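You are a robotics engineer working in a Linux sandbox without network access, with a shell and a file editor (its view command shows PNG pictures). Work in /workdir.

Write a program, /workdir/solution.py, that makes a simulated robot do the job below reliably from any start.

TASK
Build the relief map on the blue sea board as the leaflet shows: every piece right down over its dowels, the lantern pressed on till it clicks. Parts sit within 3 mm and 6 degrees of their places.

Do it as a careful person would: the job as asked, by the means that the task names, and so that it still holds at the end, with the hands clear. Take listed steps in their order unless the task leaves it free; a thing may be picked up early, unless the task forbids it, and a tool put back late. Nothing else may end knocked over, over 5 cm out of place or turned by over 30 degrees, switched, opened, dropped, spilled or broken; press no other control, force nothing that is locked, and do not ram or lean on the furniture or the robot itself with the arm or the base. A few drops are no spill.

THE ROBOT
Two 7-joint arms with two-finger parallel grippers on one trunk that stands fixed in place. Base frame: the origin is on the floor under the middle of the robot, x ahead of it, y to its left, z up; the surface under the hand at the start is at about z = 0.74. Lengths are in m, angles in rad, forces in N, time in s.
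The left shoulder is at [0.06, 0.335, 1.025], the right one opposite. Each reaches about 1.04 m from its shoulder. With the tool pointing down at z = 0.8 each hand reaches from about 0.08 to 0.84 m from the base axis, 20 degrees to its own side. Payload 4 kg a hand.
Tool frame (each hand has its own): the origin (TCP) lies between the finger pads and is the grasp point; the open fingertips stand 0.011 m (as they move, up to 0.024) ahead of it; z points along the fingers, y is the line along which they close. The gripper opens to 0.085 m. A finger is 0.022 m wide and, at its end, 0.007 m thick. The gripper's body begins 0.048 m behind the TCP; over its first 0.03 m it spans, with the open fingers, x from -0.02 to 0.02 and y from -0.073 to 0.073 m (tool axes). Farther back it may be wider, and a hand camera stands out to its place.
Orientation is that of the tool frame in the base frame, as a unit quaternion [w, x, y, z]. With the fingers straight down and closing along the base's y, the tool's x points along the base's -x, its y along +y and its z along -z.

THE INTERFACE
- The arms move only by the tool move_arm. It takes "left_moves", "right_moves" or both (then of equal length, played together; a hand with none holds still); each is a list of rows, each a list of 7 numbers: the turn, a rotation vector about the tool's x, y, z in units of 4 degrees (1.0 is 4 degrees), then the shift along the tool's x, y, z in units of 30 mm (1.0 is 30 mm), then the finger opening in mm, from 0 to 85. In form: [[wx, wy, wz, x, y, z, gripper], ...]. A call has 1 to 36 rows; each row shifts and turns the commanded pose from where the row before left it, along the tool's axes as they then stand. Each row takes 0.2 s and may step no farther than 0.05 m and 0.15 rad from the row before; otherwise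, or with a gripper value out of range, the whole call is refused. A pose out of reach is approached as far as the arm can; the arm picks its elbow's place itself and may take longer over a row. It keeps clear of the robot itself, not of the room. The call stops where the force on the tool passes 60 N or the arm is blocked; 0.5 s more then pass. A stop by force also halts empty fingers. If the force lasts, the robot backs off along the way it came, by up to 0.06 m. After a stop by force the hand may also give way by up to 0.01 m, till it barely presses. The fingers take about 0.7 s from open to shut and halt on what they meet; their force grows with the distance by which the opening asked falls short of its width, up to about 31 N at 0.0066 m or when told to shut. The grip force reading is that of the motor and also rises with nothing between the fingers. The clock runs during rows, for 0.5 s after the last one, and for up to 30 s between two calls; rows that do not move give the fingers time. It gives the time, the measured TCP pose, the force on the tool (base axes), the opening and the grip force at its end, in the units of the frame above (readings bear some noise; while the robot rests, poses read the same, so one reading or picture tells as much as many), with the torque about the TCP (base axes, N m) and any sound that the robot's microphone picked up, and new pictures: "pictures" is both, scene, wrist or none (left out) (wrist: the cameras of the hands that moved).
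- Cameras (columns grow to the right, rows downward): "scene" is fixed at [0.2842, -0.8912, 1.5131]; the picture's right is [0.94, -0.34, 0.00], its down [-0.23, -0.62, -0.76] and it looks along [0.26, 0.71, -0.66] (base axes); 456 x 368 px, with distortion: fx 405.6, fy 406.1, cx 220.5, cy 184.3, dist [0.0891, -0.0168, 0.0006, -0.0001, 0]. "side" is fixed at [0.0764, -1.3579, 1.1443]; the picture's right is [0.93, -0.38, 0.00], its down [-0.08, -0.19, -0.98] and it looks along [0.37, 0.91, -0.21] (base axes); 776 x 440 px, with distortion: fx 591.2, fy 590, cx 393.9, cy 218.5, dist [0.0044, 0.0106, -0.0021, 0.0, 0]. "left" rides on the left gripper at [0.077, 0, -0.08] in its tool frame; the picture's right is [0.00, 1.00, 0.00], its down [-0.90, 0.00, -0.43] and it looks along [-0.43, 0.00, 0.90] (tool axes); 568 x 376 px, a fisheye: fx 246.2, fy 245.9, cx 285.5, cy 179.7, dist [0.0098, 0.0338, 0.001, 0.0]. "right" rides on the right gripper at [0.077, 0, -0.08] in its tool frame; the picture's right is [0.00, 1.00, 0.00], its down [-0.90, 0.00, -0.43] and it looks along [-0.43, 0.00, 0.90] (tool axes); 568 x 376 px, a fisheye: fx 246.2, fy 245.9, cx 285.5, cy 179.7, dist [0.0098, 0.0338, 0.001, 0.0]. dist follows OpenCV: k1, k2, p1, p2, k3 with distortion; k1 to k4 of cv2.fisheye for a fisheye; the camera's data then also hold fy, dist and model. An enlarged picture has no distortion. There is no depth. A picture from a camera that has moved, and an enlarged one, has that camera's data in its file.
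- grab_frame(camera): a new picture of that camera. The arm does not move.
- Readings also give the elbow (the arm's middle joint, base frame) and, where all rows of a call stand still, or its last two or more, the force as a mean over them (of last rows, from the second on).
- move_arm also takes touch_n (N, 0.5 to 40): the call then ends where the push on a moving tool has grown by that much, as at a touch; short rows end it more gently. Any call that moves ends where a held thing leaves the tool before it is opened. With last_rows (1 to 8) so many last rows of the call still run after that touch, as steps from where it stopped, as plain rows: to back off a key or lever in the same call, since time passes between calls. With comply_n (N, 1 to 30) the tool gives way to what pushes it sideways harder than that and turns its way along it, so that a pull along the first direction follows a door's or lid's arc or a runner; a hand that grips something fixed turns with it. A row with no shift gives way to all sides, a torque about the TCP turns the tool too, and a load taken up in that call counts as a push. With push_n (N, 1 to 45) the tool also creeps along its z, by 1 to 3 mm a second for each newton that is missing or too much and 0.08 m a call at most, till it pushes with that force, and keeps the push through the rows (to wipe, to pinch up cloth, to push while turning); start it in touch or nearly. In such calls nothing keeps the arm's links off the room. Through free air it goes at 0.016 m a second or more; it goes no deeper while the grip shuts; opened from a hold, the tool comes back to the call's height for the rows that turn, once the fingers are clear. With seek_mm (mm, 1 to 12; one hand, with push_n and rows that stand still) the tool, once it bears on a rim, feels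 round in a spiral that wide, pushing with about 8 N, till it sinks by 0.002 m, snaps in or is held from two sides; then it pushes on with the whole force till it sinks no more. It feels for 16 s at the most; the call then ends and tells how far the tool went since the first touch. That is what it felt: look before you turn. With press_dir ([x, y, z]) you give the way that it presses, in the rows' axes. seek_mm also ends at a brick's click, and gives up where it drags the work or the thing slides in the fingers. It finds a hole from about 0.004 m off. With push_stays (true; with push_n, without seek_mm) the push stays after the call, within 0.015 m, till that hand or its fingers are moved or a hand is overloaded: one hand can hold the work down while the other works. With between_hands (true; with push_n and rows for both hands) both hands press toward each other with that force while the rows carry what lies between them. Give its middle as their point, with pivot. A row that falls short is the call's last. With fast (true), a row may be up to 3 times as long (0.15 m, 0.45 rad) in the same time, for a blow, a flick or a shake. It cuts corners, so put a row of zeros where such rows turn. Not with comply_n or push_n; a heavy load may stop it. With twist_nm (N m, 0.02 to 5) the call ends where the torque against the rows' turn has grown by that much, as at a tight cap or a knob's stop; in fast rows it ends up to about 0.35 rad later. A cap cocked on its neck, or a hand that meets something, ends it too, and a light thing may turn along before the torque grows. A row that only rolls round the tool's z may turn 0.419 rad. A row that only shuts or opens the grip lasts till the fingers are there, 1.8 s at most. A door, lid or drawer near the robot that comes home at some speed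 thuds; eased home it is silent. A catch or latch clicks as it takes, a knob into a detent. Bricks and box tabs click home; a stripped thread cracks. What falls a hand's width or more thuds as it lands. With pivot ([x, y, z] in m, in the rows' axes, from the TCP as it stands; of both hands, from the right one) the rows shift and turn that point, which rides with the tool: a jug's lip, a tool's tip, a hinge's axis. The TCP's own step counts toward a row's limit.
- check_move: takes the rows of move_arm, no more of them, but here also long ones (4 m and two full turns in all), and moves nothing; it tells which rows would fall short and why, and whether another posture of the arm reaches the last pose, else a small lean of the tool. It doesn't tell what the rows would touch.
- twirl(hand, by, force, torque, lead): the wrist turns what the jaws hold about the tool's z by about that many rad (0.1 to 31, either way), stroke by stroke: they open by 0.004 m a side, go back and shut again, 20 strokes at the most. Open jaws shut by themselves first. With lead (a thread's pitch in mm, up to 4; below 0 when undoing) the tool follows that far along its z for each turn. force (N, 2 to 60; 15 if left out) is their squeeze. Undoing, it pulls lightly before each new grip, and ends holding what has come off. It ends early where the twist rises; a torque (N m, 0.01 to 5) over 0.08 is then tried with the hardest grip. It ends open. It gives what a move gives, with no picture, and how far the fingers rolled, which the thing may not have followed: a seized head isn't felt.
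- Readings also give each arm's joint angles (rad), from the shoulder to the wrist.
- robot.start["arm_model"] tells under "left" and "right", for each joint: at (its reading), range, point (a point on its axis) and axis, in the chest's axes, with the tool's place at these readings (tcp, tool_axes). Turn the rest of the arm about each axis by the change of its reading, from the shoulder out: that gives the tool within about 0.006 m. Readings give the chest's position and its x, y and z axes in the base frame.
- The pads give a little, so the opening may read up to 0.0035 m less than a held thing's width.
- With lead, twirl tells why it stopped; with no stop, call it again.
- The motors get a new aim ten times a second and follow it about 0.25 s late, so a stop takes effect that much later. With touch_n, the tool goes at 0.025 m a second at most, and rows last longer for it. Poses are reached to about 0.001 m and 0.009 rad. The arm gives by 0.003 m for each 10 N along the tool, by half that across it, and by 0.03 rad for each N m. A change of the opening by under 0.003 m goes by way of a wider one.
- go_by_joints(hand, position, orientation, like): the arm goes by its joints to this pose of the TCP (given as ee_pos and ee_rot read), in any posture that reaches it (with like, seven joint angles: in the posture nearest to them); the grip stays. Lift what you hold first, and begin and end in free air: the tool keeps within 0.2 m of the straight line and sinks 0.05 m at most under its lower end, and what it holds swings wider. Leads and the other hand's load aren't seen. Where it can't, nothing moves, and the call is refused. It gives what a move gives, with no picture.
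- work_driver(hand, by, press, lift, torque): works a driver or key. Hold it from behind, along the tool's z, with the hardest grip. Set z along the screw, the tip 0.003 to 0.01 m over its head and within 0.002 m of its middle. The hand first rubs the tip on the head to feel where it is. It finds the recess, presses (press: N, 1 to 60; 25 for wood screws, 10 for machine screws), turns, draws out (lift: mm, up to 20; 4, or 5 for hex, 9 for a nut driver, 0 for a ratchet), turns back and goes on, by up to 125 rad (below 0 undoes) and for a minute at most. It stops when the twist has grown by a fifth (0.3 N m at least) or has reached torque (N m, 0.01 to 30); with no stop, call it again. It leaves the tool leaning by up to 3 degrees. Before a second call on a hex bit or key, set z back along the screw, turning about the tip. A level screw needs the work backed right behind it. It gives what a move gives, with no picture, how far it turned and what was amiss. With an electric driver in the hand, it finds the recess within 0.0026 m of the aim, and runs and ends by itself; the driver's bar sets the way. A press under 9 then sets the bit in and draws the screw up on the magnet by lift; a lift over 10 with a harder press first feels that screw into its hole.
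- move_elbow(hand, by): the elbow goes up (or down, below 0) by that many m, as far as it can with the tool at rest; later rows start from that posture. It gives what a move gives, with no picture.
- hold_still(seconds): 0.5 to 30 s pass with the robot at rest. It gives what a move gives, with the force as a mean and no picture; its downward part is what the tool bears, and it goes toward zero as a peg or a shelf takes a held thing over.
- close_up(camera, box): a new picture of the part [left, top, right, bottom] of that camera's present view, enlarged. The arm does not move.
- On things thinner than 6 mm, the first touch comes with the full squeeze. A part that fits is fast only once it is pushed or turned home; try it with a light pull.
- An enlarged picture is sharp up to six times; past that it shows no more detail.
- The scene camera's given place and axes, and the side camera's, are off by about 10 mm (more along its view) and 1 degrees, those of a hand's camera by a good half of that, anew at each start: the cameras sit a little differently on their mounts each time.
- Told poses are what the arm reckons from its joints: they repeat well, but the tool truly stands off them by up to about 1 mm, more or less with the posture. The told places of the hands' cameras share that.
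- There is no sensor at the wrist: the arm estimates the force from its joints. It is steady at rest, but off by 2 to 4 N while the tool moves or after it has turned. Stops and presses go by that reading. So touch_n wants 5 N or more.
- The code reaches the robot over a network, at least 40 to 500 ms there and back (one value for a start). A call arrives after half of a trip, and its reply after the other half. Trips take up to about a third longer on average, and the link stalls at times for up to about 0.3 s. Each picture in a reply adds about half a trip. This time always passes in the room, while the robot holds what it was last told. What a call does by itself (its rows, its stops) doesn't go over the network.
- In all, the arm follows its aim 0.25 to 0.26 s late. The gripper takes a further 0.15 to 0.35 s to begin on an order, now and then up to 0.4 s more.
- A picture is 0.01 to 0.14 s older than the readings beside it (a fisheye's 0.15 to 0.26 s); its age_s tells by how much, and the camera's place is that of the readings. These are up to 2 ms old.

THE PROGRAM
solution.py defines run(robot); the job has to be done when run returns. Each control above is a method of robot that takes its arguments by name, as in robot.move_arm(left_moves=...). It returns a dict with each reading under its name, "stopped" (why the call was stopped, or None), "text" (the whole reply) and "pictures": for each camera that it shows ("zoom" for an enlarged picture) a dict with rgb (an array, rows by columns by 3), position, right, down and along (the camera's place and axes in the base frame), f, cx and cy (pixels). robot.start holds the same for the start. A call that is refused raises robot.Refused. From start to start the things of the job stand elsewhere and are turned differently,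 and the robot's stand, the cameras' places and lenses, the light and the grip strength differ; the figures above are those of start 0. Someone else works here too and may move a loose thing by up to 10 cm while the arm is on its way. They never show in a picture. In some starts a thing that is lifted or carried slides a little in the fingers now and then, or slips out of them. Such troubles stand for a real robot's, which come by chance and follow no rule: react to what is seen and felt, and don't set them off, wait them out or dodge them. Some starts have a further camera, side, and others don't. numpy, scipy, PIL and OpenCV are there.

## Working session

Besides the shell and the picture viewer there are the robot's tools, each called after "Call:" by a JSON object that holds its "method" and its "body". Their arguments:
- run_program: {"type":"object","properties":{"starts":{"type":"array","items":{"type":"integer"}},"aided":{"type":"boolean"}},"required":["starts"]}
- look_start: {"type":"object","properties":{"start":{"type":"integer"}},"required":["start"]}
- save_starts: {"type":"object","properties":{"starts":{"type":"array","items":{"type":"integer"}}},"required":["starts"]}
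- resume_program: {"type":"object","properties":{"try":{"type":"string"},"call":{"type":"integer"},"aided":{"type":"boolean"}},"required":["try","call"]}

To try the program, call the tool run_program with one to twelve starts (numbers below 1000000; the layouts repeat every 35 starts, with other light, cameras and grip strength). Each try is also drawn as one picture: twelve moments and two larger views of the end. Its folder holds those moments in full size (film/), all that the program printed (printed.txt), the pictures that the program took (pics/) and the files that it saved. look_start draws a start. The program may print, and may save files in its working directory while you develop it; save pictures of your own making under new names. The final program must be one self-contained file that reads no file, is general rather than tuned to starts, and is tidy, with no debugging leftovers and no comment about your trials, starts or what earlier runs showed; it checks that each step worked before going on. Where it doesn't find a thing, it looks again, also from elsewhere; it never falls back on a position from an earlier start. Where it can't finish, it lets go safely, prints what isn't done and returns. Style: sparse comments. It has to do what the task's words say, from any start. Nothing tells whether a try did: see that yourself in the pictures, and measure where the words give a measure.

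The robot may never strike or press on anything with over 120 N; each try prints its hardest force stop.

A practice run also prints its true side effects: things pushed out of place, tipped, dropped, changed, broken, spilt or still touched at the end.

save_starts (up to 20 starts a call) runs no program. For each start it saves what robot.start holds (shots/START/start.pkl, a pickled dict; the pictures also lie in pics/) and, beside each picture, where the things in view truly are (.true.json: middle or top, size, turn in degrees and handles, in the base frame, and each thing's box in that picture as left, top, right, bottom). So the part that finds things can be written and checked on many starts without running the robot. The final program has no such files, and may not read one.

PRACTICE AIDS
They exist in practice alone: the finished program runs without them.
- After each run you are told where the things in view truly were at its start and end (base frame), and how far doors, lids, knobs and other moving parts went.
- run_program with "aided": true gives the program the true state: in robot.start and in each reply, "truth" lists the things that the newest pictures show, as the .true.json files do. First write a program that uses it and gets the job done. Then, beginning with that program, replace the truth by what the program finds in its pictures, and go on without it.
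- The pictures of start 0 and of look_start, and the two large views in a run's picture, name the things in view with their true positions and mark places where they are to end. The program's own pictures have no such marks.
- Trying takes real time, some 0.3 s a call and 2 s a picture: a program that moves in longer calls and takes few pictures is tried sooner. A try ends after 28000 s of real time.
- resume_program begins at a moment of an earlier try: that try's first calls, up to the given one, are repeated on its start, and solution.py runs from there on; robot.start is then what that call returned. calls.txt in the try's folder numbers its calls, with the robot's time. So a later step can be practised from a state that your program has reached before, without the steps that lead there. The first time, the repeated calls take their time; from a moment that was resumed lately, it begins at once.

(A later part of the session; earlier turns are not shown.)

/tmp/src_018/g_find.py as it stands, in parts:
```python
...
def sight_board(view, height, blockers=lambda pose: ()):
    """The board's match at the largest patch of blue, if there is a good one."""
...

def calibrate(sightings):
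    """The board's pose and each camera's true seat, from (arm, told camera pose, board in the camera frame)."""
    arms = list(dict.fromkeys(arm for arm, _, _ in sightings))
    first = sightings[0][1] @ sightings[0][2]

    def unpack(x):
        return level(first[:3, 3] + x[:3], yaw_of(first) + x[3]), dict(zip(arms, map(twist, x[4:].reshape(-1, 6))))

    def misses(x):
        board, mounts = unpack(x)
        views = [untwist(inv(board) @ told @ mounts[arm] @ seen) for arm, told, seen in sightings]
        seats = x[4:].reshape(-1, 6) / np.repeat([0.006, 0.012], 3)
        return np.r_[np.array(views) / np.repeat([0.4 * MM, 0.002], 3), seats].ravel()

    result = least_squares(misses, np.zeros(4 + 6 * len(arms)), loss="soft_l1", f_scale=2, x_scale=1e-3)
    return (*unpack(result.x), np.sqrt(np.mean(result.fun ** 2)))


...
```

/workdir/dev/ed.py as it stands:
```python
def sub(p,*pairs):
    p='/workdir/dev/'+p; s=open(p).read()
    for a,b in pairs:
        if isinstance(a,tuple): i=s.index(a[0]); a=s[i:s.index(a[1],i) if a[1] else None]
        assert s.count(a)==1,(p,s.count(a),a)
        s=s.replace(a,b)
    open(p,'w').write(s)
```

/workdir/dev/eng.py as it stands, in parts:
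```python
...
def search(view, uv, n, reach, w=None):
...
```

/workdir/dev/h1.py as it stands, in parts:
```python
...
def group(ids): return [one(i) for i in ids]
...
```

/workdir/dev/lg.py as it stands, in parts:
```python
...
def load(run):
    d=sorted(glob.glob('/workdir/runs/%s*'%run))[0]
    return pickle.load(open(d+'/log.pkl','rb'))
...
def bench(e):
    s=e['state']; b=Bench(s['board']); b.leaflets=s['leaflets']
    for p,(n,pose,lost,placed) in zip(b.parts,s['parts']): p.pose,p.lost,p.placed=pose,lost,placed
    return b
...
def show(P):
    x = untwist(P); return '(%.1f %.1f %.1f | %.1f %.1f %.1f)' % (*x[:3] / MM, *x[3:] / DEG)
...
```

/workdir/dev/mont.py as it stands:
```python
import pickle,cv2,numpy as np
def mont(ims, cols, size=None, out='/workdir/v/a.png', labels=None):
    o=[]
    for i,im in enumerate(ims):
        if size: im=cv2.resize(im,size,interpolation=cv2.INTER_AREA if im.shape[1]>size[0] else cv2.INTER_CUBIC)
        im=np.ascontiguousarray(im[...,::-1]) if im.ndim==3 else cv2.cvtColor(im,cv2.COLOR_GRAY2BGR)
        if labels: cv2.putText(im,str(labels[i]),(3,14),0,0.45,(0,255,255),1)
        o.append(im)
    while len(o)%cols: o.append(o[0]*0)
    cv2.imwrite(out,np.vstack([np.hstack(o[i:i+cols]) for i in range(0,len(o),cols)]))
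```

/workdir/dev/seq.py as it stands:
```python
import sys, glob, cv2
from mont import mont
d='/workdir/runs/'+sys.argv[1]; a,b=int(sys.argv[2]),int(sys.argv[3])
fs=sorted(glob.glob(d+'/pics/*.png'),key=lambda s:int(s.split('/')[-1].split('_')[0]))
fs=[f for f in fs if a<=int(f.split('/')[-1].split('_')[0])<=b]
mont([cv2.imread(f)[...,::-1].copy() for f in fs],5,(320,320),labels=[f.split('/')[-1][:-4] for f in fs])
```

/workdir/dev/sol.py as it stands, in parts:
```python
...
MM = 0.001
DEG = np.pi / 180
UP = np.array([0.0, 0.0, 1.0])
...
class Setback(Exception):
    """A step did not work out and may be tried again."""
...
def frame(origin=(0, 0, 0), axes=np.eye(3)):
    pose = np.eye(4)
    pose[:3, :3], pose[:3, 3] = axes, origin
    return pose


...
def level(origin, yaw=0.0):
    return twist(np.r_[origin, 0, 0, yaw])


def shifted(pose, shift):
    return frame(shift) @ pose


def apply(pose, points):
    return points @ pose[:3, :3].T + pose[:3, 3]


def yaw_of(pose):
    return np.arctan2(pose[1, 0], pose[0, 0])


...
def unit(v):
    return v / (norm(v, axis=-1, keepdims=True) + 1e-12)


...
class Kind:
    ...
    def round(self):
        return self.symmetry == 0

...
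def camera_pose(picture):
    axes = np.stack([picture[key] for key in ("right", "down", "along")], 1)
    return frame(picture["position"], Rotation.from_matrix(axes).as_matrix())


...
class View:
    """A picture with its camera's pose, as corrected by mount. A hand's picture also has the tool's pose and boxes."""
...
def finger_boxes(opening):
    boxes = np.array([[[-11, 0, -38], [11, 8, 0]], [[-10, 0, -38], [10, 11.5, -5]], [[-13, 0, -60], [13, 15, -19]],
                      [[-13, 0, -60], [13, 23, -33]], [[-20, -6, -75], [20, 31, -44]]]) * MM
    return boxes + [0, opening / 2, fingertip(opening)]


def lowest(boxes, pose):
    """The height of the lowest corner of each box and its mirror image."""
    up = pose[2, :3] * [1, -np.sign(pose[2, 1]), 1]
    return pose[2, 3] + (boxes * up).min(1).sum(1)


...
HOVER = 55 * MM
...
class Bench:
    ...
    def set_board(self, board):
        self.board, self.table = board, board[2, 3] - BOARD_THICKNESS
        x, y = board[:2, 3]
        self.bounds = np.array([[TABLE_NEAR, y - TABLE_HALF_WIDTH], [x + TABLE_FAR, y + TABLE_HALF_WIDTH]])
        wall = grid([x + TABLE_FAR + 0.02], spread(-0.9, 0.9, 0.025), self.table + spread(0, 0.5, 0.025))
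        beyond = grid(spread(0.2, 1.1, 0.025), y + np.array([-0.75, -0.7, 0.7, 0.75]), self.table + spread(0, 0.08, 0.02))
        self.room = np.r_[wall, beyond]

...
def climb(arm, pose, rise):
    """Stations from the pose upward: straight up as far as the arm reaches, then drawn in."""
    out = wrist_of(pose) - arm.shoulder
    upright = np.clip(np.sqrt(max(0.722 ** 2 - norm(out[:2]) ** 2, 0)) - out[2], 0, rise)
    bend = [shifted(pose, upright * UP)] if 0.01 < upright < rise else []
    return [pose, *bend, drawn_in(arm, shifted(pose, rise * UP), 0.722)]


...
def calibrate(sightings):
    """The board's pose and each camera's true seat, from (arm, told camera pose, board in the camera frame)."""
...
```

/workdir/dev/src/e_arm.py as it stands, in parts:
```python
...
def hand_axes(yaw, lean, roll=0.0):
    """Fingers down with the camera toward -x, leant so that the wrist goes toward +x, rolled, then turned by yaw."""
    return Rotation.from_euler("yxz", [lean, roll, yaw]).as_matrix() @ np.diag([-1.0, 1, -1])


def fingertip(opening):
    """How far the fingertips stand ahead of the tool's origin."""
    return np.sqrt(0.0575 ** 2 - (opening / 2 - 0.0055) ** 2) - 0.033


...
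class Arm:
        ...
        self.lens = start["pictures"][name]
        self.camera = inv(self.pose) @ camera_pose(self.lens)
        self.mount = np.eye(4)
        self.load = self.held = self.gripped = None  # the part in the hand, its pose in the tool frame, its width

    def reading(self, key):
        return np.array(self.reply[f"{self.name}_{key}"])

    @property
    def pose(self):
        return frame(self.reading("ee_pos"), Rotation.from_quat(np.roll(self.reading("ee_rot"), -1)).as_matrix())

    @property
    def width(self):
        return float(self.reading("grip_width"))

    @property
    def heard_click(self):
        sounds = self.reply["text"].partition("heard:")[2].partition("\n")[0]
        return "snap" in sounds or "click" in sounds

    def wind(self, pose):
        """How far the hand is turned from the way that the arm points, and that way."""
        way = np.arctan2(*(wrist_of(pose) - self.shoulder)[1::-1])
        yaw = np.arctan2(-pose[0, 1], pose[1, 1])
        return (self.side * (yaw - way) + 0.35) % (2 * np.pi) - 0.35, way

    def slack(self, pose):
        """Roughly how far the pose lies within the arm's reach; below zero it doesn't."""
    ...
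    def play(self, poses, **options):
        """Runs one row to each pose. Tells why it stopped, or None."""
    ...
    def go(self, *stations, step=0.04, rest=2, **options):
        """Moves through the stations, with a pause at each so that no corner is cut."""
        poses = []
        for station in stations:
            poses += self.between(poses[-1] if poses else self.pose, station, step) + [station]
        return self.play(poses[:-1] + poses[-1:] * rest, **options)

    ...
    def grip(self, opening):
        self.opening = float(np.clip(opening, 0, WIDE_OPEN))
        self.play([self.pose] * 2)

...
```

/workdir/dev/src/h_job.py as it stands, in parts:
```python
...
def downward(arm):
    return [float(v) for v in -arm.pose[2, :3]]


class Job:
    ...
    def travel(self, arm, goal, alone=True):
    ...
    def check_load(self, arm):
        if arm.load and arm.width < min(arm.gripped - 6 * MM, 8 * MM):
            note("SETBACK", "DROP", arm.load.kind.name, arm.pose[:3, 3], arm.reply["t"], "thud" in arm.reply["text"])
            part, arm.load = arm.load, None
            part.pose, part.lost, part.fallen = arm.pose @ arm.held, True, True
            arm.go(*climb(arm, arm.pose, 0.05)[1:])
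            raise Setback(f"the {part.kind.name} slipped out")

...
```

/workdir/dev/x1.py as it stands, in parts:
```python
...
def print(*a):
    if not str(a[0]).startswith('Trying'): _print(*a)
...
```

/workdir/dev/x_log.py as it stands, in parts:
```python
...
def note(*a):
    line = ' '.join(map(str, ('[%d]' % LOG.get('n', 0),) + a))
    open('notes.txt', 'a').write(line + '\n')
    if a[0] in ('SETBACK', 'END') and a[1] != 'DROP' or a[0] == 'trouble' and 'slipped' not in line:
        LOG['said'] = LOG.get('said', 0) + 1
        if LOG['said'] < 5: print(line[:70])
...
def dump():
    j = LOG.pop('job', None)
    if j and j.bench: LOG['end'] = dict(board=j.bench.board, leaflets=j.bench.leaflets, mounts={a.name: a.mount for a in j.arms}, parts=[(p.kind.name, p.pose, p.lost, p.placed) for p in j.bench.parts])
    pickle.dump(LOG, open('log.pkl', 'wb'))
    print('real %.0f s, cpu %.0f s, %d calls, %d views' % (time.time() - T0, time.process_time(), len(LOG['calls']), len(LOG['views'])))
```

```bash
cd /workdir/dev; md5sum ../solution.py; sed -n 36,75p ../runs/019_start43/calls.txt | tr '\n' ';' | sed 's/ s move_arm/m/g; s/ s close_up/ Z/g'; echo; grep -n "width\|take" ../runs/020_start43/notes.txt | head -8 | cut -c1-200; grep "calib" ../runs/020_start43/notes.txt;  grep -B8 -A3 "no room round" ../runs/020_start36/notes.txt | cut -c1-180; grep -B5 -A2 "second press" ../runs/020_start36/notes.txt | cut -c1-180
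```

```text
68fd574f3c1a4ab42f8389e650f1cbf5  ../solution.py
36 77.7m;37 83.5m;38 83.6 Z;39 87.1m;40 89.2m;41 90.9m;42 92.9m;43 95.7m;44 95.8 Z;45 99.1m;46 99.2 Z;47 102.6m;48 104.7m;49 108.7m;50 108.8 Z;51 114.2m;52 116.0m;53 118.0m;54 118.2 Z;55 123.1m;56 123.2 Z;57 124.9m;58 126.7m;59 129.7m;60 134.2m;61 135.2m;62 137.2m;63 139.8m;64 139.8 Z;65 143.1m;66 143.2 Z;67 146.6m;68 148.4m;69 150.3m;70 152.5m;71 155.3m;72 155.3 Z;73 159.1m;74 159.2 Z;75 162.7m;
11:[40] take left lean 20 roll 0 moved (0.0 -1.7 0.3 | -0.0 0.0 0.1)
12:[42] width 53.6 of 53.6 (0.3 -0.2 -0.1 | 0.0 -0.0 -0.1) [-0.4  0.2  0. ] True
18:[50] take left lean 0 roll 0 moved (-0.3 1.2 4.6 | -0.0 0.0 0.5)
21:[60] take left lean 20 roll -0 moved (1.2 0.3 0.4 | -0.0 0.0 0.1)
22:[62] width 51.7 of 52.2 (0.3 0.5 -0.7 | 0.2 -0.3 -0.0) [-0.6 -0.1 -0.5] True
28:[71] take left lean 0 roll 0 moved (1.9 -1.0 5.0 | 0.0 -0.0 0.4)
31:[81] take left lean -0 roll 0 moved (-1.1 -0.2 0.4 | -0.0 -0.1 -0.0)
32:[83] width 54.7 of 54.0 (-0.2 0.9 -1.1 | 0.1 -0.0 0.3) [0.7 0.1 1.6] True
[10] calibration 4 0.9179643716674458 [616.26 119.44 758.76]
[31] calibration 8 1.2387075568843626 [616.81 119.46 763.23]
[195] width 33.3 of 33.5 (-0.2 0.0 -0.4 | 0.1 -0.1 0.0) [2.3 0.6 3.1] True
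[197]   hold 1.00 83 (0.3 0.1 -0.7 | 0.1 -3.0 -1.5)
[197]   board 0.96 28 (-0.4 -0.1 0.1 | 0.0 0.0 0.0)
[198]   off (0.8 0.1 25.2 | -0.0 -3.0 -1.6) down  (0.7 0.1 1.0 | 0.0 -0.1 -0.1) [ 1.3 -1.6  2.5]
[201]   set snow 1.00 104 (0.5 0.4 1.0 | 0.2 -0.6 -0.1) board 0.94 54 (-0.3 -0.1 0.2 | 0.1 0.0 -0.0)
[201] == bridge
[201] rescue
[204] take right lean 30 roll -0 moved (-1.7 1.9 1.1 | 0.2 0.0 -0.1)
[204] trouble there is no room round the bridge
[204] rescue
[206] take right lean -30 roll -0 moved (-0.7 -0.1 0.5 | -0.1 0.2 0.0)
[208] width 19.9 of 20.0 (0.0 0.3 0.7 | -0.2 0.1 -0.5) [-0.4 -0.6  0.7] True
[306] width 18.9 of 19.0 (-0.5 0.3 -0.8 | -0.2 0.0 0.3) [-0.3  0.1  1.1] True
[308]   hold 0.92 53 (-0.2 -0.5 0.0 | -0.0 0.0 0.0)
[308]   board 1.00 32 (0.3 0.1 0.1 | 0.0 -0.0 -0.0)
[308]   lighthouse 0.88 24 [ -0.38   0.06 -50.  ]
[309]   off (-0.9 -0.6 11.1 | 0.0 0.2 -0.0) down  (0.6 -0.4 0.5 | -0.1 -0.1 -0.1) [ 0.6 -0.9  0.4]
[310] SETBACK second press True
[313]   set lantern 1.00 51 (-0.2 -0.1 -1.2 | 0.2 0.3 0.0) board 1.00 37 (0.1 -0.1 0.1 | 0.0 -0.0 -0.0)
[315]   set short beach 1.00 101 (-0.8 0.1 2.0 | 0.2 0.5 0.0) board 0.98 211 (0.3 -0.2 0.3 | 0.0 -0.0 -0.1)
```

```bash
cd /workdir/dev; python seq.py 019_start43 54 112
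```

```text
(no output)
```

View /workdir/v/a.png

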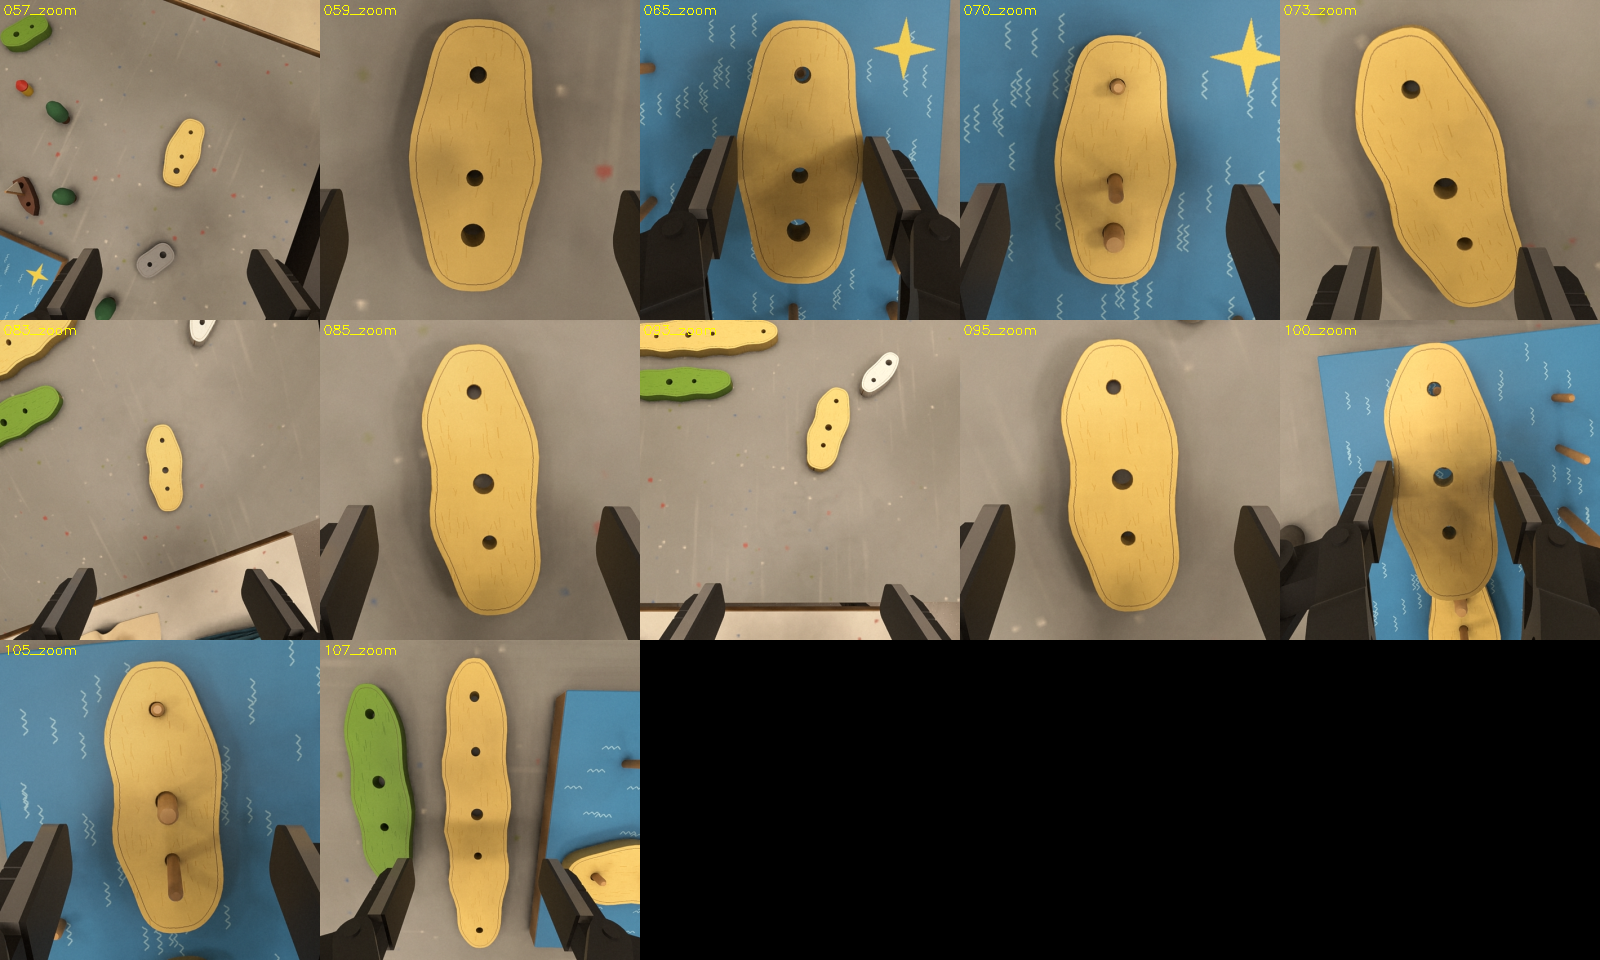

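```bash
cd /workdir/runs; for d in 01[3-8]_start* 020_start*; do [ -f $d/notes.txt ] && echo -n "${d/_start/:} $(grep calibration $d/notes.txt | awk '{gsub(/[\[\]]/,""); printf "%s(%.1f) ", $NF, $4}')| "; done | fold -w 220; echo; cd ../dev; sed -n '/^def calibrate/,/^def scan/p' src/g_find.py | head -5 >/dev/null; cat > cal.py <<'EOF'
import sys, json
from lg import *
def V(d,n):
    j=json.load(open(d+'%03d_zoom.json'%n)); j['rgb']=cv2.imread(d+'%03d_zoom.png'%n)[...,::-1].copy()
    for k in ('position','right','down','along'): j[k]=np.array(j[k])
    return View(j,camera_pose(j))
d='/workdir/runs/019_start43/pics/'
ns=sorted(int(f.split('/')[-1][:3]) for f in glob.glob(d+'*_zoom.png'))[:20]
for n in ns:
    v=V(d,n); m=sight_board(v,0.76)
    print(n,(v.eye*1000).round(), v.lens['f'], m and (show(m.pose), round(m.share,2), m.count))
EOF
OMP_NUM_THREADS=1 python cal.py
```

```text
013:10 759.02(0.5) 759.43(0.5) | 013:12 760.06(0.5) 759.(0.7) | 013:13 759.5(0.6) 759.35(0.5) | 013:14 758.8(0.5) 758.47(0.6) | 013:15 759.9(0.5) 758.86(0.5) | 013:18 760.85(0.7) 760.62(0.7) | 013:24 760.21(0.4) 759.67(0
.5) | 013:4 757.85(0.3) 757.2(0.6) | 013:5 761.86(0.5) 760.74(0.6) | 013:6 756.4(0.4) 757.87(0.5) | 013:8 759.96(0.4) 758.37(0.8) | 013:9 759.18(0.4) 760.07(0.7) | 014:1 759.93(0.7) 759.27(0.7) | 014:11 759.64(0.4) 759.0
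2(0.5) | 014:14 760.85(0.5) 760.09(0.6) | 014:16 759.35(0.5) 758.77(0.6) | 014:2 757.81(0.7) 761.34(1.3) | 014:20 761.03(0.4) 760.42(0.5) | 014:21 758.4(0.9) 759.37(0.8) | 014:22 760.31(0.6) 760.59(0.8) | 014:3 758.93(0.
5) 759.82(0.8) | 014:5 760.2(0.5) 760.6(0.6) | 014:7 760.45(0.5) 760.26(0.6) | 014:8 761.25(0.4) 756.83(0.9) | 015:1 760.96(0.7) 759.43(0.7) | 015:2 757.35(0.7) 761.11(1.1) | 015:3 759.49(0.4) 760.35(0.5) | 015:5 760.13(
0.5) 760.31(0.7) | 016:11 760.55(0.4) 760.19(0.5) | 016:16 759.23(0.5) 757.66(0.6) | 016:17 761.64(0.3) 759.24(0.5) | 016:19 758.17(0.5) 760.4(0.5) | 016:21 759.63(0.9) 759.79(0.8) | 016:22 760.12(0.6) 760.41(0.8) | 016:
23 761.55(0.6) 758.92(0.7) | 016:7 760.95(0.5) 760.14(0.6) | 017:11 758.55(0.4) 759.03(0.4) | 017:12 759.35(0.5) 758.91(0.7) | 017:16 759.62(0.5) 757.09(0.6) | 017:20 762.23(0.4) 759.84(0.5) | 017:21 759.25(0.9) 759.95(0
.8) | 017:22 761.75(0.6) 760.66(0.8) | 017:23 761.45(0.6) 758.98(0.7) | 017:4 757.62(0.3) 757.16(0.5) | 018:49 759.35(0.7) 759.62(0.6) | 018:59 760.95(0.5) 759.53(0.6) | 018:60 758.78(0.7) 757.63(0.8) | 018:61 759.54(0.8
) 756.09(1.3) | 018:62 758.29(0.8) 757.81(0.9) | 018:63 758.32(0.4) 759.4(0.6) | 018:64 759.3(0.7) 760.34(0.9) | 018:65 760.24(0.5) 759.16(0.5) | 018:66 759.6(0.8) 758.37(0.9) | 018:67 761.18(0.9) 758.76(1.2) | 018:68 75
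6.72(0.6) 758.95(0.5) | 018:69 760.09(0.4) 759.82(0.6) | 020:36 760.32(0.7) 758.82(0.6) | 020:43 758.76(0.9) 763.23(1.2) | 020:45 760.48(0.6) 760.26(0.8) | 020:84 758.68(0.7) 759.66(0.9) | 
5 [ 578.  105. 1026.] 336.9 ('(618.0 125.7 765.2 | 0.8 -0.1 -90.1)', np.float64(0.93), 627)
8 [ 619.  125. 1030.] 337.2 ('(608.8 123.2 764.1 | -0.2 1.2 -90.2)', np.float64(0.95), 624)
10 [ 618.  124. 1031.] 337.2 ('(614.9 112.3 764.2 | -1.2 -0.0 -90.2)', np.float64(0.95), 629)
13 [ 576.  142. 1025.] 337.1 ('(607.4 118.0 763.0 | -0.9 0.9 -90.2)', np.float64(0.93), 636)
18 [ 758.  509. 1160.] 356.8 None
20 [ 458.  510. 1159.] 336.7 None
21 [ 458.  510. 1159.] 776.8 None
24 [ 439.  180. 1160.] 337.1 ('(606.2 117.4 761.0 | -0.7 0.4 -90.1)', np.float64(0.92), 452)
25 [ 439.  180. 1160.] 882.2 None
29 [ 502.  119. 1004.] 337.2 None
31 [ 615.  120. 1029.] 340.1 ('(615.9 120.8 745.4 | -0.5 0.4 -90.0)', np.float64(0.92), 636)
34 [ 615.  120. 1029.] 337.1 ('(619.0 121.9 745.5 | 0.3 0.4 -90.0)', np.float64(0.93), 636)
36 [ 530.   86. 1012.] 341.5 ('(622.6 123.7 746.8 | 0.1 0.5 -90.0)', np.float64(0.92), 636)
39 [ 760. -270. 1164.] 337.1 None
41 [ 460. -269. 1165.] 336.9 None
44 [ 440.   61. 1163.] 337.1 ('(617.3 123.2 744.5 | 0.6 0.5 -90.1)', np.float64(0.95), 426)
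49 [ 435. -283.  928.] 759.2 None
57 [ 385. -146. 1045.] 337.1 None
59 [ 409. -290.  927.] 756.7 None
65 [594.   8. 930.] 506.1 None
```

```bash
cd /workdir/dev; cat > cal.py <<'EOF'
import sys, json
from lg import *
def V(d,n):
    j=json.load(open(d+'%03d_zoom.json'%n)); j['rgb']=cv2.imread(d+'%03d_zoom.png'%n)[...,::-1].copy()
    for k in ('position','right','down','along'): j[k]=np.array(j[k])
    return View(j,camera_pose(j))
out={}
for d in sorted(glob.glob('/workdir/runs/019_start*')):
    d+='/pics/'
    ns=sorted(int(f.split('/')[-1][:3]) for f in glob.glob(d+'*_zoom.png'))[:24]
    S=[]
    for n in ns:
        j=json.load(open(d+'%03d_zoom.json'%n))
        if not 0.95<j['position'][2]<1.06 or len(S)>=8: continue
        v=V(d,n); m=sight_board(v,0.76)
        if m: S.append(('L' if len(S)<4 else 'R', v.told, inv(v.pose)@m.pose))
    b,mo,miss=calibrate(S); out[d]=S
    print(d.split('/')[3], len(S), 'z %.1f miss %.2f'%(b[2,3]/MM,miss), [show(m) for m in mo.values()])
pickle.dump(out,open('sight019.pkl','wb'))
EOF
OMP_NUM_THREADS=1 python cal.py
```

```text
019_start36 8 z 757.5 miss 0.67 ['(1.3 1.0 17.7 | 0.3 0.7 0.8)', '(1.9 -3.8 0.0 | 0.2 -0.2 0.2)']
019_start38 8 z 760.6 miss 0.55 ['(3.2 4.8 -4.9 | -0.1 0.5 -0.7)', '(2.9 5.7 -5.5 | -0.2 0.5 0.0)']
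019_start39 8 z 757.9 miss 0.63 ['(-2.4 1.8 6.0 | 0.3 -0.0 -0.8)', '(1.6 3.4 -10.9 | 0.8 -0.2 -0.3)']
019_start41 8 z 758.9 miss 0.64 ['(0.8 -2.0 -5.1 | 0.2 -0.2 -0.3)', '(4.8 -3.7 -16.0 | 0.0 -0.5 -0.6)']
019_start43 7 z 758.6 miss 1.28 ['(-3.3 -3.1 4.9 | 0.9 -0.3 -0.0)', '(-0.9 6.2 -12.0 | 0.1 0.4 0.3)']
019_start45 8 z 759.1 miss 0.69 ['(-4.5 0.4 4.4 | -0.5 0.0 -0.5)', '(-1.6 0.7 -9.2 | 0.5 0.0 -0.0)']
019_start47 8 z 760.0 miss 0.43 ['(6.0 -1.6 2.6 | -0.7 0.1 0.6)', '(-1.6 2.3 -3.3 | 0.0 0.7 0.2)']
019_start50 8 z 759.6 miss 0.78 ['(1.8 -1.9 -3.9 | -0.6 -0.3 0.4)', '(0.4 3.6 -4.1 | 0.1 0.2 0.4)']
019_start52 8 z 760.7 miss 0.81 ['(-1.4 -4.1 -1.5 | -0.0 0.3 0.1)', '(4.5 0.5 13.7 | -0.1 0.0 -0.8)']
019_start55 8 z 759.5 miss 0.51 ['(3.1 -0.1 -0.3 | -0.2 -0.4 0.6)', '(1.1 -2.4 -0.4 | -0.6 0.4 0.2)']
019_start57 8 z 757.3 miss 0.85 ['(2.4 -1.7 -4.4 | 0.1 0.5 0.3)', '(0.6 -3.0 9.1 | 0.2 -0.1 0.0)']
019_start84 8 z 759.8 miss 0.82 ['(1.6 1.3 -5.6 | 0.6 0.4 0.6)', '(-1.4 3.0 3.6 | -0.1 -0.4 0.1)']
```

```bash
cd /workdir/dev; cat > hv.py <<'EOF'
import json
from lg import *
L=load('020_start43'); cam={e['arm']:e['camera'] for e in L['views']}
d='/workdir/runs/019_start43/pics/'
for n,arm,w in ((49,'right',53.6),(59,'right',53.6),(85,'left',52.2),(95,'left',52.2),(107,'left',54)):
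    j=json.load(open(d+'%03d_zoom.json'%n))
    for k in ('position','right','down','along'): j[k]=np.array(j[k])
    tool=camera_pose(j)@inv(cam[arm]); back=unit(UP-tool[2,1]*tool[:3,1]); t=shifted(tool,-HOVER*back)
    print(n,'lean %.0f'%(np.arcsin(tool[2,0])/DEG),'aimed tip z %.1f'%(lowest(finger_boxes(w*MM),t)[0]/MM), t[:3,3])
print()
for c in L['calls'][:0]: pass
print(open('/workdir/runs/020_start43/notes.txt').read()[:2300])
EOF
python hv.py | cut -c1-170
```

```text
49 lean 20 aimed tip z 748.7 [ 0.43 -0.24  0.77]
59 lean 20 aimed tip z 747.6 [ 0.41 -0.24  0.77]
85 lean 20 aimed tip z 747.0 [0.47 0.57 0.77]
95 lean 20 aimed tip z 748.3 [0.42 0.49 0.77]
107 lean 10 aimed tip z 747.5 [0.61 0.33 0.77]

[10] calibration 4 0.9179643716674458 [616.26 119.44 758.76]
[12] leaflet (-34.8 165.9 -23.9 | -0.0 0.0 1.4) 0.7621247113163973 433
[15] riddle white [0.78 0.22 0.75] 39
[16] riddle white [0.78 0.36 0.75] 18
[17] riddle shade [0.38 0.42 0.75] 26
[20] riddle shade [0.77 0.35 0.75] 58
[31] calibration 8 1.2387075568843626 [616.81 119.46 763.23]
[37] missing []
[37] == short beach
[37] plan 0.0 direct
[40] take left lean 20 roll 0 moved (0.0 -1.7 0.3 | -0.0 0.0 0.1)
[42] width 53.6 of 53.6 (0.3 -0.2 -0.1 | 0.0 -0.0 -0.1) [-0.4  0.2  0. ] True
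[44]   hold 1.00 147 (0.2 -0.3 -0.0 | -0.0 0.0 0.0)
[44]   board 0.98 81 (-1.0 -1.0 0.1 | -0.0 -0.0 -0.0)
[45]   off (1.0 1.4 37.8 | 0.1 -0.0 0.2) down  (0.5 0.3 1.0 | -0.0 -0.0 -0.4) [-1.2  2.2  4.8]
[48]   set short beach 0.99 137 (0.5 0.2 0.7 | 0.3 -0.2 -0.4) board 0.99 103 (-0.7 -0.8 0.2 | -0.1 -0.0 -0.1)
[48] == middle beach
[50] take left lean 0 roll 0 moved (-0.3 1.2 4.6 | -0.0 0.0 0.5)
[54] dragged [-0.09 -0.04  0.  ] [-0.09 -0.04 -0.  ] [2.9 1.3 7.4]
[58] plan 0.0 direct
[60] take left lean 20 roll -0 moved (1.2 0.3 0.4 | -0.0 0.0 0.1)
[62] width 51.7 of 52.2 (0.3 0.5 -0.7 | 0.2 -0.3 -0.0) [-0.6 -0.1 -0.5] True
[64]   hold 0.99 145 (-0.1 0.9 -0.1 | 0.0 -0.0 0.2)
[64]   board 0.95 132 (0.6 0.3 0.5 | -0.1 0.1 0.0)
[65]   off (-0.7 0.4 49.8 | -0.0 -0.2 0.0) down  (-0.5 0.2 0.4 | 0.2 -0.2 -0.0) [-0.4 -0.8  1.4]
[68]   set middle beach 0.99 158 (-0.3 -0.3 0.5 | -0.2 -0.3 -0.0) board 0.93 89 (0.5 0.2 0.3 | -0.1 0.1 0.0)
[68] == long beach
[71] take left lean 0 roll 0 moved (1.9 -1.0 5.0 | 0.0 -0.0 0.4)
[75] dragged [-0.1  0.   0. ] [-0.1 -0.  -0. ] [3.  0.3 8.3]
[79] plan 0.3 direct
[81] take left lean -0 roll 0 moved (-1.1 -0.2 0.4 | -0.0 -0.1 -0.0)
[83] width 54.7 of 54.0 (-0.2 0.9 -1.1 | 0.1 -0.0 0.3) [0.7 0.1 1.6] True
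[85]   hold 0.96 150 (-0.2 1.4 0.0 | -0.2 -0.0 0.0)
[85]   board 0.84 102 (-0.9 0.0 0.3 | -0.1 -0.1 0.1)
[86]   off (-0.4 2.1 63.3 | -0.3 -0.4 -0.1) down  (-0.1 0.5 0.5 | -0.1 -0.0 0.2) [0.5 0.  0.5]
[89]   set long beach 0.96 201 (-0.1 -0.1 0.4 | -0.2 -0.1 0.3) board 0.93 286 (-1.1 0.3 0.3 | -0.1 -0.0 -0.0)
[89] == rock
[89] plan 0.0 direct
[91] take left lean 20 roll 0 moved (-0.8 1.0 0.7 | 0.0 0.0 0.3)
[93] width 34.8 of 34.9 (0.3 -0.2 -0.5 | 0.0 0.1 0.2) [ 0.8  0.8 -0.6] True
[95]   hold 0.99 71 (0.
```

```bash
cd /workdir/dev; cat > tc.py <<'EOF'
from lg import *
import re
for d in sorted(glob.glob('/workdir/runs/01[3-8]_start*')+glob.glob('/workdir/runs/020_start*')):
    try: L=pickle.load(open(d+'/log.pkl','rb'))
    except Exception: continue
    C=L['calls']
    for i,c in enumerate(C[:-1]):
        if c['o'].get('touch_n')==5 and c['opening']==0:
            f=re.search(c['arm']+r'_wrist_force: (\[.*?\])',c['text']).group(1)
            print(d[-11:], 'lean %3.0f'%(np.arcsin(c['pose'][2,0])/DEG),'tip %.1f'%(lowest(finger_boxes(0),c['pose'])[0]/MM),'aim %.1f'%(lowest(finger_boxes(0),c['goal'])[0]/MM), f,(c['r'] or '')[30:60], '| after push %.1f'%(lowest(finger_boxes(0),C[i+1]['pose'])[0]/MM))
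EOF
python tc.py | tail -32
```

```text
013_start12 lean  30 tip 751.2 aim 748.3 [-2.3, -0.3, 1.6]  | after push 751.1
013_start13 lean  30 tip 751.6 aim 748.9 [1.3, -0.4, 1.5]  | after push 751.4
013_start14 lean  30 tip 751.2 aim 748.2 [-1.4, 0.9, 2.7]  | after push 751.2
013_start14 lean  10 tip 751.1 aim 748.4 [-2.0, 0.1, 4.1]  | after push 751.2
013_start15 lean  30 tip 751.4 aim 748.9 [-1.7, -0.5, 3.6]  | after push 751.4
013_start18 lean  20 tip 751.8 aim 751.4 [-0.3, -0.3, 1.2]  | after push 751.7
/013_start6 lean  30 tip 751.2 aim 747.3 [-1.4, 0.4, 3.4]  | after push 751.4
/013_start8 lean  30 tip 751.5 aim 748.4 [-2.0, -0.4, 2.8]  | after push 751.5
/013_start9 lean  20 tip 751.5 aim 749.5 [1.5, -0.6, 4.4]  | after push 751.3
014_start14 lean  30 tip 751.3 aim 749.7 [0.7, 0.2, 5.0]  | after push 751.4
014_start14 lean  10 tip 751.4 aim 750.0 [1.4, 0.7, 0.6]  | after push 751.4
/014_start2 lean  30 tip 751.8 aim 751.2 [1.5, -0.5, -0.5]  | after push 751.7
016_start19 lean  40 tip 751.6 aim 749.7 [-0.5, -0.1, 2.4]  | after push 751.4
016_start19 lean  30 tip 750.9 aim 748.5 [-0.4, -0.8, 4.1]  | after push 750.9
016_start19 lean -15 tip 750.8 aim 749.8 [2.5, -1.8, 1.2]  | after push 750.8
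017_start11 lean   0 tip 751.5 aim 748.5 [-0.5, -2.0, 1.9]  the force on the tool changed | after push 751.6
017_start12 lean  30 tip 751.5 aim 748.2 [0.3, 2.6, 1.0] : the force on the tool change | after push 750.9
017_start12 lean  -0 tip 751.6 aim 748.2 [1.2, -0.7, -0.6] : the force on the tool change | after push 751.3
017_start16 lean  30 tip 751.0 aim 748.0 [2.1, 1.0, 1.7]  | after push 751.1
018_start49 lean  30 tip 751.5 aim 749.0 [-0.1, -1.5, 1.4]  | after push 751.3
018_start49 lean -15 tip 751.4 aim 749.0 [-1.8, 1.5, 2.2]  the force on the tool changed | after push 751.3
018_start61 lean  30 tip 749.9 aim 746.5 [-1.1, 1.1, 2.8]  | after push 749.9
018_start63 lean  40 tip 752.1 aim 749.1 [0.0, -1.2, 1.5]  | after push 751.8
018_start63 lean  20 tip 752.3 aim 749.0 [-0.3, 0.0, 3.8]  | after push 752.2
018_start66 lean  10 tip 751.5 aim 748.2 [1.0, 0.2, 4.3]  | after push 751.4
018_start67 lean  30 tip 751.7 aim 749.2 [-0.1, 0.3, 2.7]  | after push 751.9
020_start43 lean  -0 tip 752.7 aim 753.0 [-0.7, 0.0, -0.7]  | after push 750.9
020_start43 lean  -0 tip 753.9 aim 753.0 [-0.6, 0.1, -0.3]  | after push 750.9
020_start43 lean  30 tip 753.6 aim 753.2 [0.4, -0.9, 0.0]  | after push 750.7
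020_start84 lean  30 tip 750.2 aim 749.0 [1.0, -1.5, -0.5]  | after push 750.2
020_start84 lean  10 tip 750.4 aim 749.3 [0.5, -0.6, -0.9]  | after push 750.6
```

```bash
cd /workdir/dev; rm -rf /tmp/src_019; cp -r src /tmp/src_019; grep -h "check board" ../runs/0*/notes.txt | awk '{print $4}' | sort | uniq -c | tr '\n' ' '; echo; sed -n 50,84p src/h_job.py | cut -c1-150; sed -n 118,148p src/h_job.py | cut -c1-150; sed -n 326,350p src/h_job.py | cut -c1-110; sed -n 492,510p src/h_job.py
```

```text
      1 0.01       1 0.04       1 0.05       1 0.79       2 0.81       3 0.82       1 0.84       1 0.85       1 0.89       2 0.90       4 0.91       3 0.92       1 0.94       2 0.95       1 0.96       3 0.97       3 0.98       7 0.99       3 1.00 

    def travel(self, arm, goal, alone=True):
        if alone:
            self.park(next(other for other in self.arms if other is not arm))
        for again in (True, False):
            stations = route(arm, arm.pose, goal, self.bench, max(arm.width, arm.opening), arm.load, arm.held)
            if stations is None and not again:
                raise Setback("there is no clear way")
            stopped = arm.go(*stations) if stations else "fell short"
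            if stopped and arm.load:
                arm.grip(0)
            self.check_load(arm)
            if not stopped:
                return
            note("SETBACK", "travel", stations is None, stopped[:40], show(inv(goal) @ arm.pose), arm.reading("joint angles"), goal[:3, 3], goal[:3, 2
            if stopped != "fell short" or not again:
                raise Setback(f"the {arm.name} arm was stopped on its way")
            self.untangle(arm)

    def untangle(self, arm):
        """Draws the hand up and back, then takes the arm to rest in its usual posture."""
        high = shifted(arm.pose, max(1.0 - arm.pose[2, 3], 0) * UP)
        arm.go(*climb(arm, arm.pose, 0.06)[1:], drawn_in(arm, shifted(high, (min(0.55 - high[0, 3], 0), 0, 0))))
        self.check_load(arm)
        arm.unwind()
        self.check_load(arm)

    def check_load(self, arm):
        if arm.load and arm.width < min(arm.gripped - 6 * MM, 8 * MM):
            note("SETBACK", "DROP", arm.load.kind.name, arm.pose[:3, 3], arm.reply["t"], "thud" in arm.reply["text"])
            part, arm.load = arm.load, None
            part.pose, part.lost, part.fallen = arm.pose @ arm.held, True, True
            arm.go(*climb(arm, arm.pose, 0.05)[1:])
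            raise Setback(f"the {part.kind.name} slipped out")

    def survey(self):
        """Seats each hand's camera by the board, then finds the leaflet and the parts."""
        bench, sightings, leaflets = self.bench, [], []
        for arm in self.arms:
            arm.unwind()
        for arm in self.arms:
            before = len(sightings)
            for wind, lean in ((0.6, 0), (2.0, 10), (4.6, 10), (3.2, 30), (1.3, 0), (3.9, 20), (2.6, 20), (5.2, 0)):
                if len(sightings) < before + 4:
                    _, view = self.look_at(bench.board[:3, 3], 0.27, [arm], 0.17, wind=wind, lean=lean * DEG)
                    match = sight_board(view, bench.board[2, 3])
                    sightings += [(arm, view.told, inv(view.pose) @ match.pose)] if match else []
            if len(sightings) < before + 3:
                raise Setback(f"the {arm.name} hand's camera does not see the board well")
            board, mounts, miss = calibrate(sightings)
            note("calibration", len(sightings), miss, board[:3, 3] / MM)
            if miss > 3:
                raise Setback("the views of the board disagree")
            bench.set_board(board)
            for other, mount in mounts.items():
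                other.mount = mount
            for wind, enough in ((3.2, 0.68), (2.4, 0.6)):
                if not leaflets or leaflets[0].share < enough:
                    _, view = self.look_at(apply(board, np.array([0, 0.13, 0.03])), 0.32, [arm], None, wind=wind, lean=50 * DEG)
                    leaflets = sorted(leaflets + [sight_leaflet(view, board)], key=lambda match: -match.share)
                    note("leaflet", show(inv(board) @ leaflets[0].pose), leaflets[0].share, leaflets[0].count)
                    bench.leaflets = [leaflets[0].pose] if leaflets[0].share > 0.55 else bench.leaflets
            for spot in bench.spots(arm.side):
                self.inspect(spot, 0.42, [arm])
        note("missing", [p.kind.name for p in bench.parts if p.lost])
        for part in bench.parts:
        """Lowers the load over its dowels and lets go."""
        part, kind = arm.load, arm.load.kind
        tips = pegs(kind, spot)
        height, clicked = tips[:, 2].max() + 5 * MM, False
        self.travel(arm, shifted(facing_like(kind, put.pose, put.tool @ arm.held), height * UP) @ inv(arm.held
        for attempt, aside in enumerate([0 * UP] * 2 + list(1.3 * MM * circle(np.arange(5) * 0.8 * np.pi))):
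            part.pose = arm.pose @ arm.held
            goal = self.gauge(arm, spot)
            off = inv(goal) @ arm.pose @ arm.held
            if attempt:
                height = apply(off, tips * [1, 1, 0])[:, 2].max() + 0.5 * MM
            seat = shifted(goal, aside) @ inv(arm.held)
            top = shifted(seat, height * UP)
            way = arm.between(arm.pose, top, 2 * MM) + [top] + arm.between(top, shifted(seat, -1 * MM * UP), 2
            arm.play(way + way[-1:], touch_n=8)
            self.check_load(arm)
            clicked |= arm.heard_click
            note("  off", show(off), "down", (arm.reply["stopped"] or "")[:18], show(inv(goal) @ arm.pose @ ar
            if clicked and kind is LANTERN or (arm.pose @ arm.held)[2, 3] - goal[2, 3] < min(0.65 * tips[:, 2]
                break
            arm.go(shifted(arm.pose, 3 * MM * UP))
        else:
            raise Setback(f"the {kind.name} does not go down")
        for force in (15, 30) if kind is LANTERN else ():
            if not clicked:
                self.release(arm, arm.width + 14 * MM)

    def fill(self, index):
        self.failures = 0
        for _ in range(ATTEMPTS):
            try:
                self.step(index)
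            except Setback as trouble:
                print(f"Trying again: {trouble}.")
                note("trouble", trouble)
                self.failures += 1
                self.free_hands()
                if "board" in str(trouble) or self.failures % 3 == 0:
                    self.check_board()
            if index in self.done:
                return
        raise Setback(f"the {LEAFLET_ORDER[index][0].name} could not be put in its place")

    def review(self):
```

```bash
cd /workdir/dev; cat > /tmp/e1.py <<'EOF'
from ed import sub
sub('src/e_arm.py', ('''    def wind(self, pose):''', '''    @property
    def felt_slip(self):
        return "left the tool" in str(self.reply["stopped"])

    def wind(self, pose):'''))
sub('src/g_find.py',
 ('''def calibrate(sightings):
    """The board's pose and each camera's true seat, from (arm, told camera pose, board in the camera frame)."""
''', '''def calibrate(sightings, height=None):
    """The board's pose and each camera's true seat, from (arm, told camera pose, board in the camera frame)."""
'''),
 ('''        return level(first[:3, 3] + x[:3], yaw_of(first) + x[3]), dict(zip(arms, map(twist, x[4:].reshape(-1, 6))))
''', '''        origin = (*first[:2, 3] + x[:2], height or first[2, 3] + x[2])
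        return level(origin, yaw_of(first) + x[3]), dict(zip(arms, map(twist, x[4:].reshape(-1, 6))))
'''),
 ("np.repeat([0.006, 0.012], 3)", "[0.006, 0.006, 0.012, 0.012, 0.012, 0.012]"))
sub('src/c_parts.py', ('''STAR = ''', '''OPEN_SEA = np.array([65, -72, 0]) * MM
STAR = '''))
sub('src/h_job.py',
 ('''        if arm.load and arm.width < min(arm.gripped - 6 * MM, 8 * MM):
''', '''        if arm.load and (arm.felt_slip or arm.width < min(arm.gripped - 6 * MM, 8 * MM)):
'''),
 ('''            arm.go(*climb(arm, arm.pose, 0.05)[1:])
            raise Setback(f"the {part.kind.name} slipped out")
''', '''            arm.grip(arm.gripped)  # the fingers may have shut on a dowel
            arm.go(*climb(arm, arm.pose, 0.05)[1:])
            raise Setback(f"the {part.kind.name} slipped out")
'''),
 ('''    def survey(self):
''', '''    def feel_board(self, arm):
        """The height of the blue face by a light touch of the shut fingers, or None if they don't find it."""
        spot = apply(self.bench.board, OPEN_SEA)
        tools = [frame(spot + fingertip(0) * UP, hand_axes(yaw, 0)) for yaw in np.arange(16) * np.pi / 8]
        tool = max(tools, key=lambda tool: min(arm.slack(tool), 0.04) - 0.002 * abs(arm.wind(tool)[0] - arm.wind(arm.pose)[0]))
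        arm.grip(0)
        self.travel(arm, shifted(tool, HOVER * UP))
        arm.go(shifted(tool, 0.015 * UP), step=0.015, rest=1)
        arm.go(shifted(tool, -5 * MM * UP), step=2 * MM, touch_n=6)
        arm.play([arm.pose] * 6, push_n=7, press_dir=downward(arm))
        height, push = lowest(finger_boxes(0), arm.pose)[0] + 0.6 * MM, arm.reading("wrist_force")[2]
        note("felt", height / MM, spot[2] / MM, push)
        arm.go(shifted(tool, HOVER * UP), step=0.015)
        return height if push > 3 and abs(height - spot[2]) < 12 * MM else None

    def survey(self):
'''),
 ('''        bench, sightings, leaflets = self.bench, [], []
''', '''        bench, sightings, leaflets, height = self.bench, [], [], None
'''),
 (('''            board, mounts, miss = calibrate(sightings)
''', '''            for wind, enough in ((3.2'''), '''            self.seat_cameras(sightings, height)
            if height is None:
                height = self.feel_board(arm)
                self.seat_cameras(sightings, height)
            board = bench.board
'''),
 ('''    def feel_board(self, arm):
''', '''    def seat_cameras(self, sightings, height):
        board, mounts, miss = calibrate(sightings, height)
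        note("calibration", len(sightings), miss, board[:3, 3] / MM, [show(mount) for mount in mounts.values()])
        if miss > 3:
            raise Setback("the views of the board disagree")
        self.bench.set_board(board)
        for arm, mount in mounts.items():
            arm.mount = mount

    def feel_board(self, arm):
'''),
 ('''            arm.go(shifted(arm.pose, 3 * MM * UP))
''', '''            arm.go(shifted(arm.pose, 3 * MM * UP))
            self.check_load(arm)
'''),
 ('''                if "board" in str(trouble) or self.failures % 3 == 0:
''', '''                if "board" in str(trouble) or "slipped" in str(trouble) or self.failures % 3 == 0:
'''))
EOF
cat ed.py; PYTHONPATH=. python /tmp/e1.py && python build.py && sed -n '/def seat_cameras/,/def check_board/p' src/h_job.py | cut -c1-140 | tail -34
```

```text
def sub(p,*pairs):
    p='/workdir/dev/'+p; s=open(p).read()
    for a,b in pairs:
        if isinstance(a,tuple): i=s.index(a[0]); a=s[i:s.index(a[1],i) if a[1] else None]
        assert s.count(a)==1,(p,s.count(a),a)
        s=s.replace(a,b)
    open(p,'w').write(s)
2164 lines

    def survey(self):
        """Seats each hand's camera by the board, then finds the leaflet and the parts."""
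        bench, sightings, leaflets, height = self.bench, [], [], None
        for arm in self.arms:
            arm.unwind()
        for arm in self.arms:
            before = len(sightings)
            for wind, lean in ((0.6, 0), (2.0, 10), (4.6, 10), (3.2, 30), (1.3, 0), (3.9, 20), (2.6, 20), (5.2, 0)):
                if len(sightings) < before + 4:
                    _, view = self.look_at(bench.board[:3, 3], 0.27, [arm], 0.17, wind=wind, lean=lean * DEG)
                    match = sight_board(view, bench.board[2, 3])
                    sightings += [(arm, view.told, inv(view.pose) @ match.pose)] if match else []
            if len(sightings) < before + 3:
                raise Setback(f"the {arm.name} hand's camera does not see the board well")
            self.seat_cameras(sightings, height)
            if height is None:
                height = self.feel_board(arm)
                self.seat_cameras(sightings, height)
            board = bench.board
            for wind, enough in ((3.2, 0.68), (2.4, 0.6)):
                if not leaflets or leaflets[0].share < enough:
                    _, view = self.look_at(apply(board, np.array([0, 0.13, 0.03])), 0.32, [arm], None, wind=wind, lean=50 * DEG)
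                    leaflets = sorted(leaflets + [sight_leaflet(view, board)], key=lambda match: -match.share)
                    note("leaflet", show(inv(board) @ leaflets[0].pose), leaflets[0].share, leaflets[0].count)
                    bench.leaflets = [leaflets[0].pose] if leaflets[0].share > 0.55 else bench.leaflets
            for spot in bench.spots(arm.side):
                self.inspect(spot, 0.42, [arm])
        note("missing", [p.kind.name for p in bench.parts if p.lost])
        for part in bench.parts:
            if part.lost:
                self.seek(part, 20 * DEG)

    def check_board(self):
```

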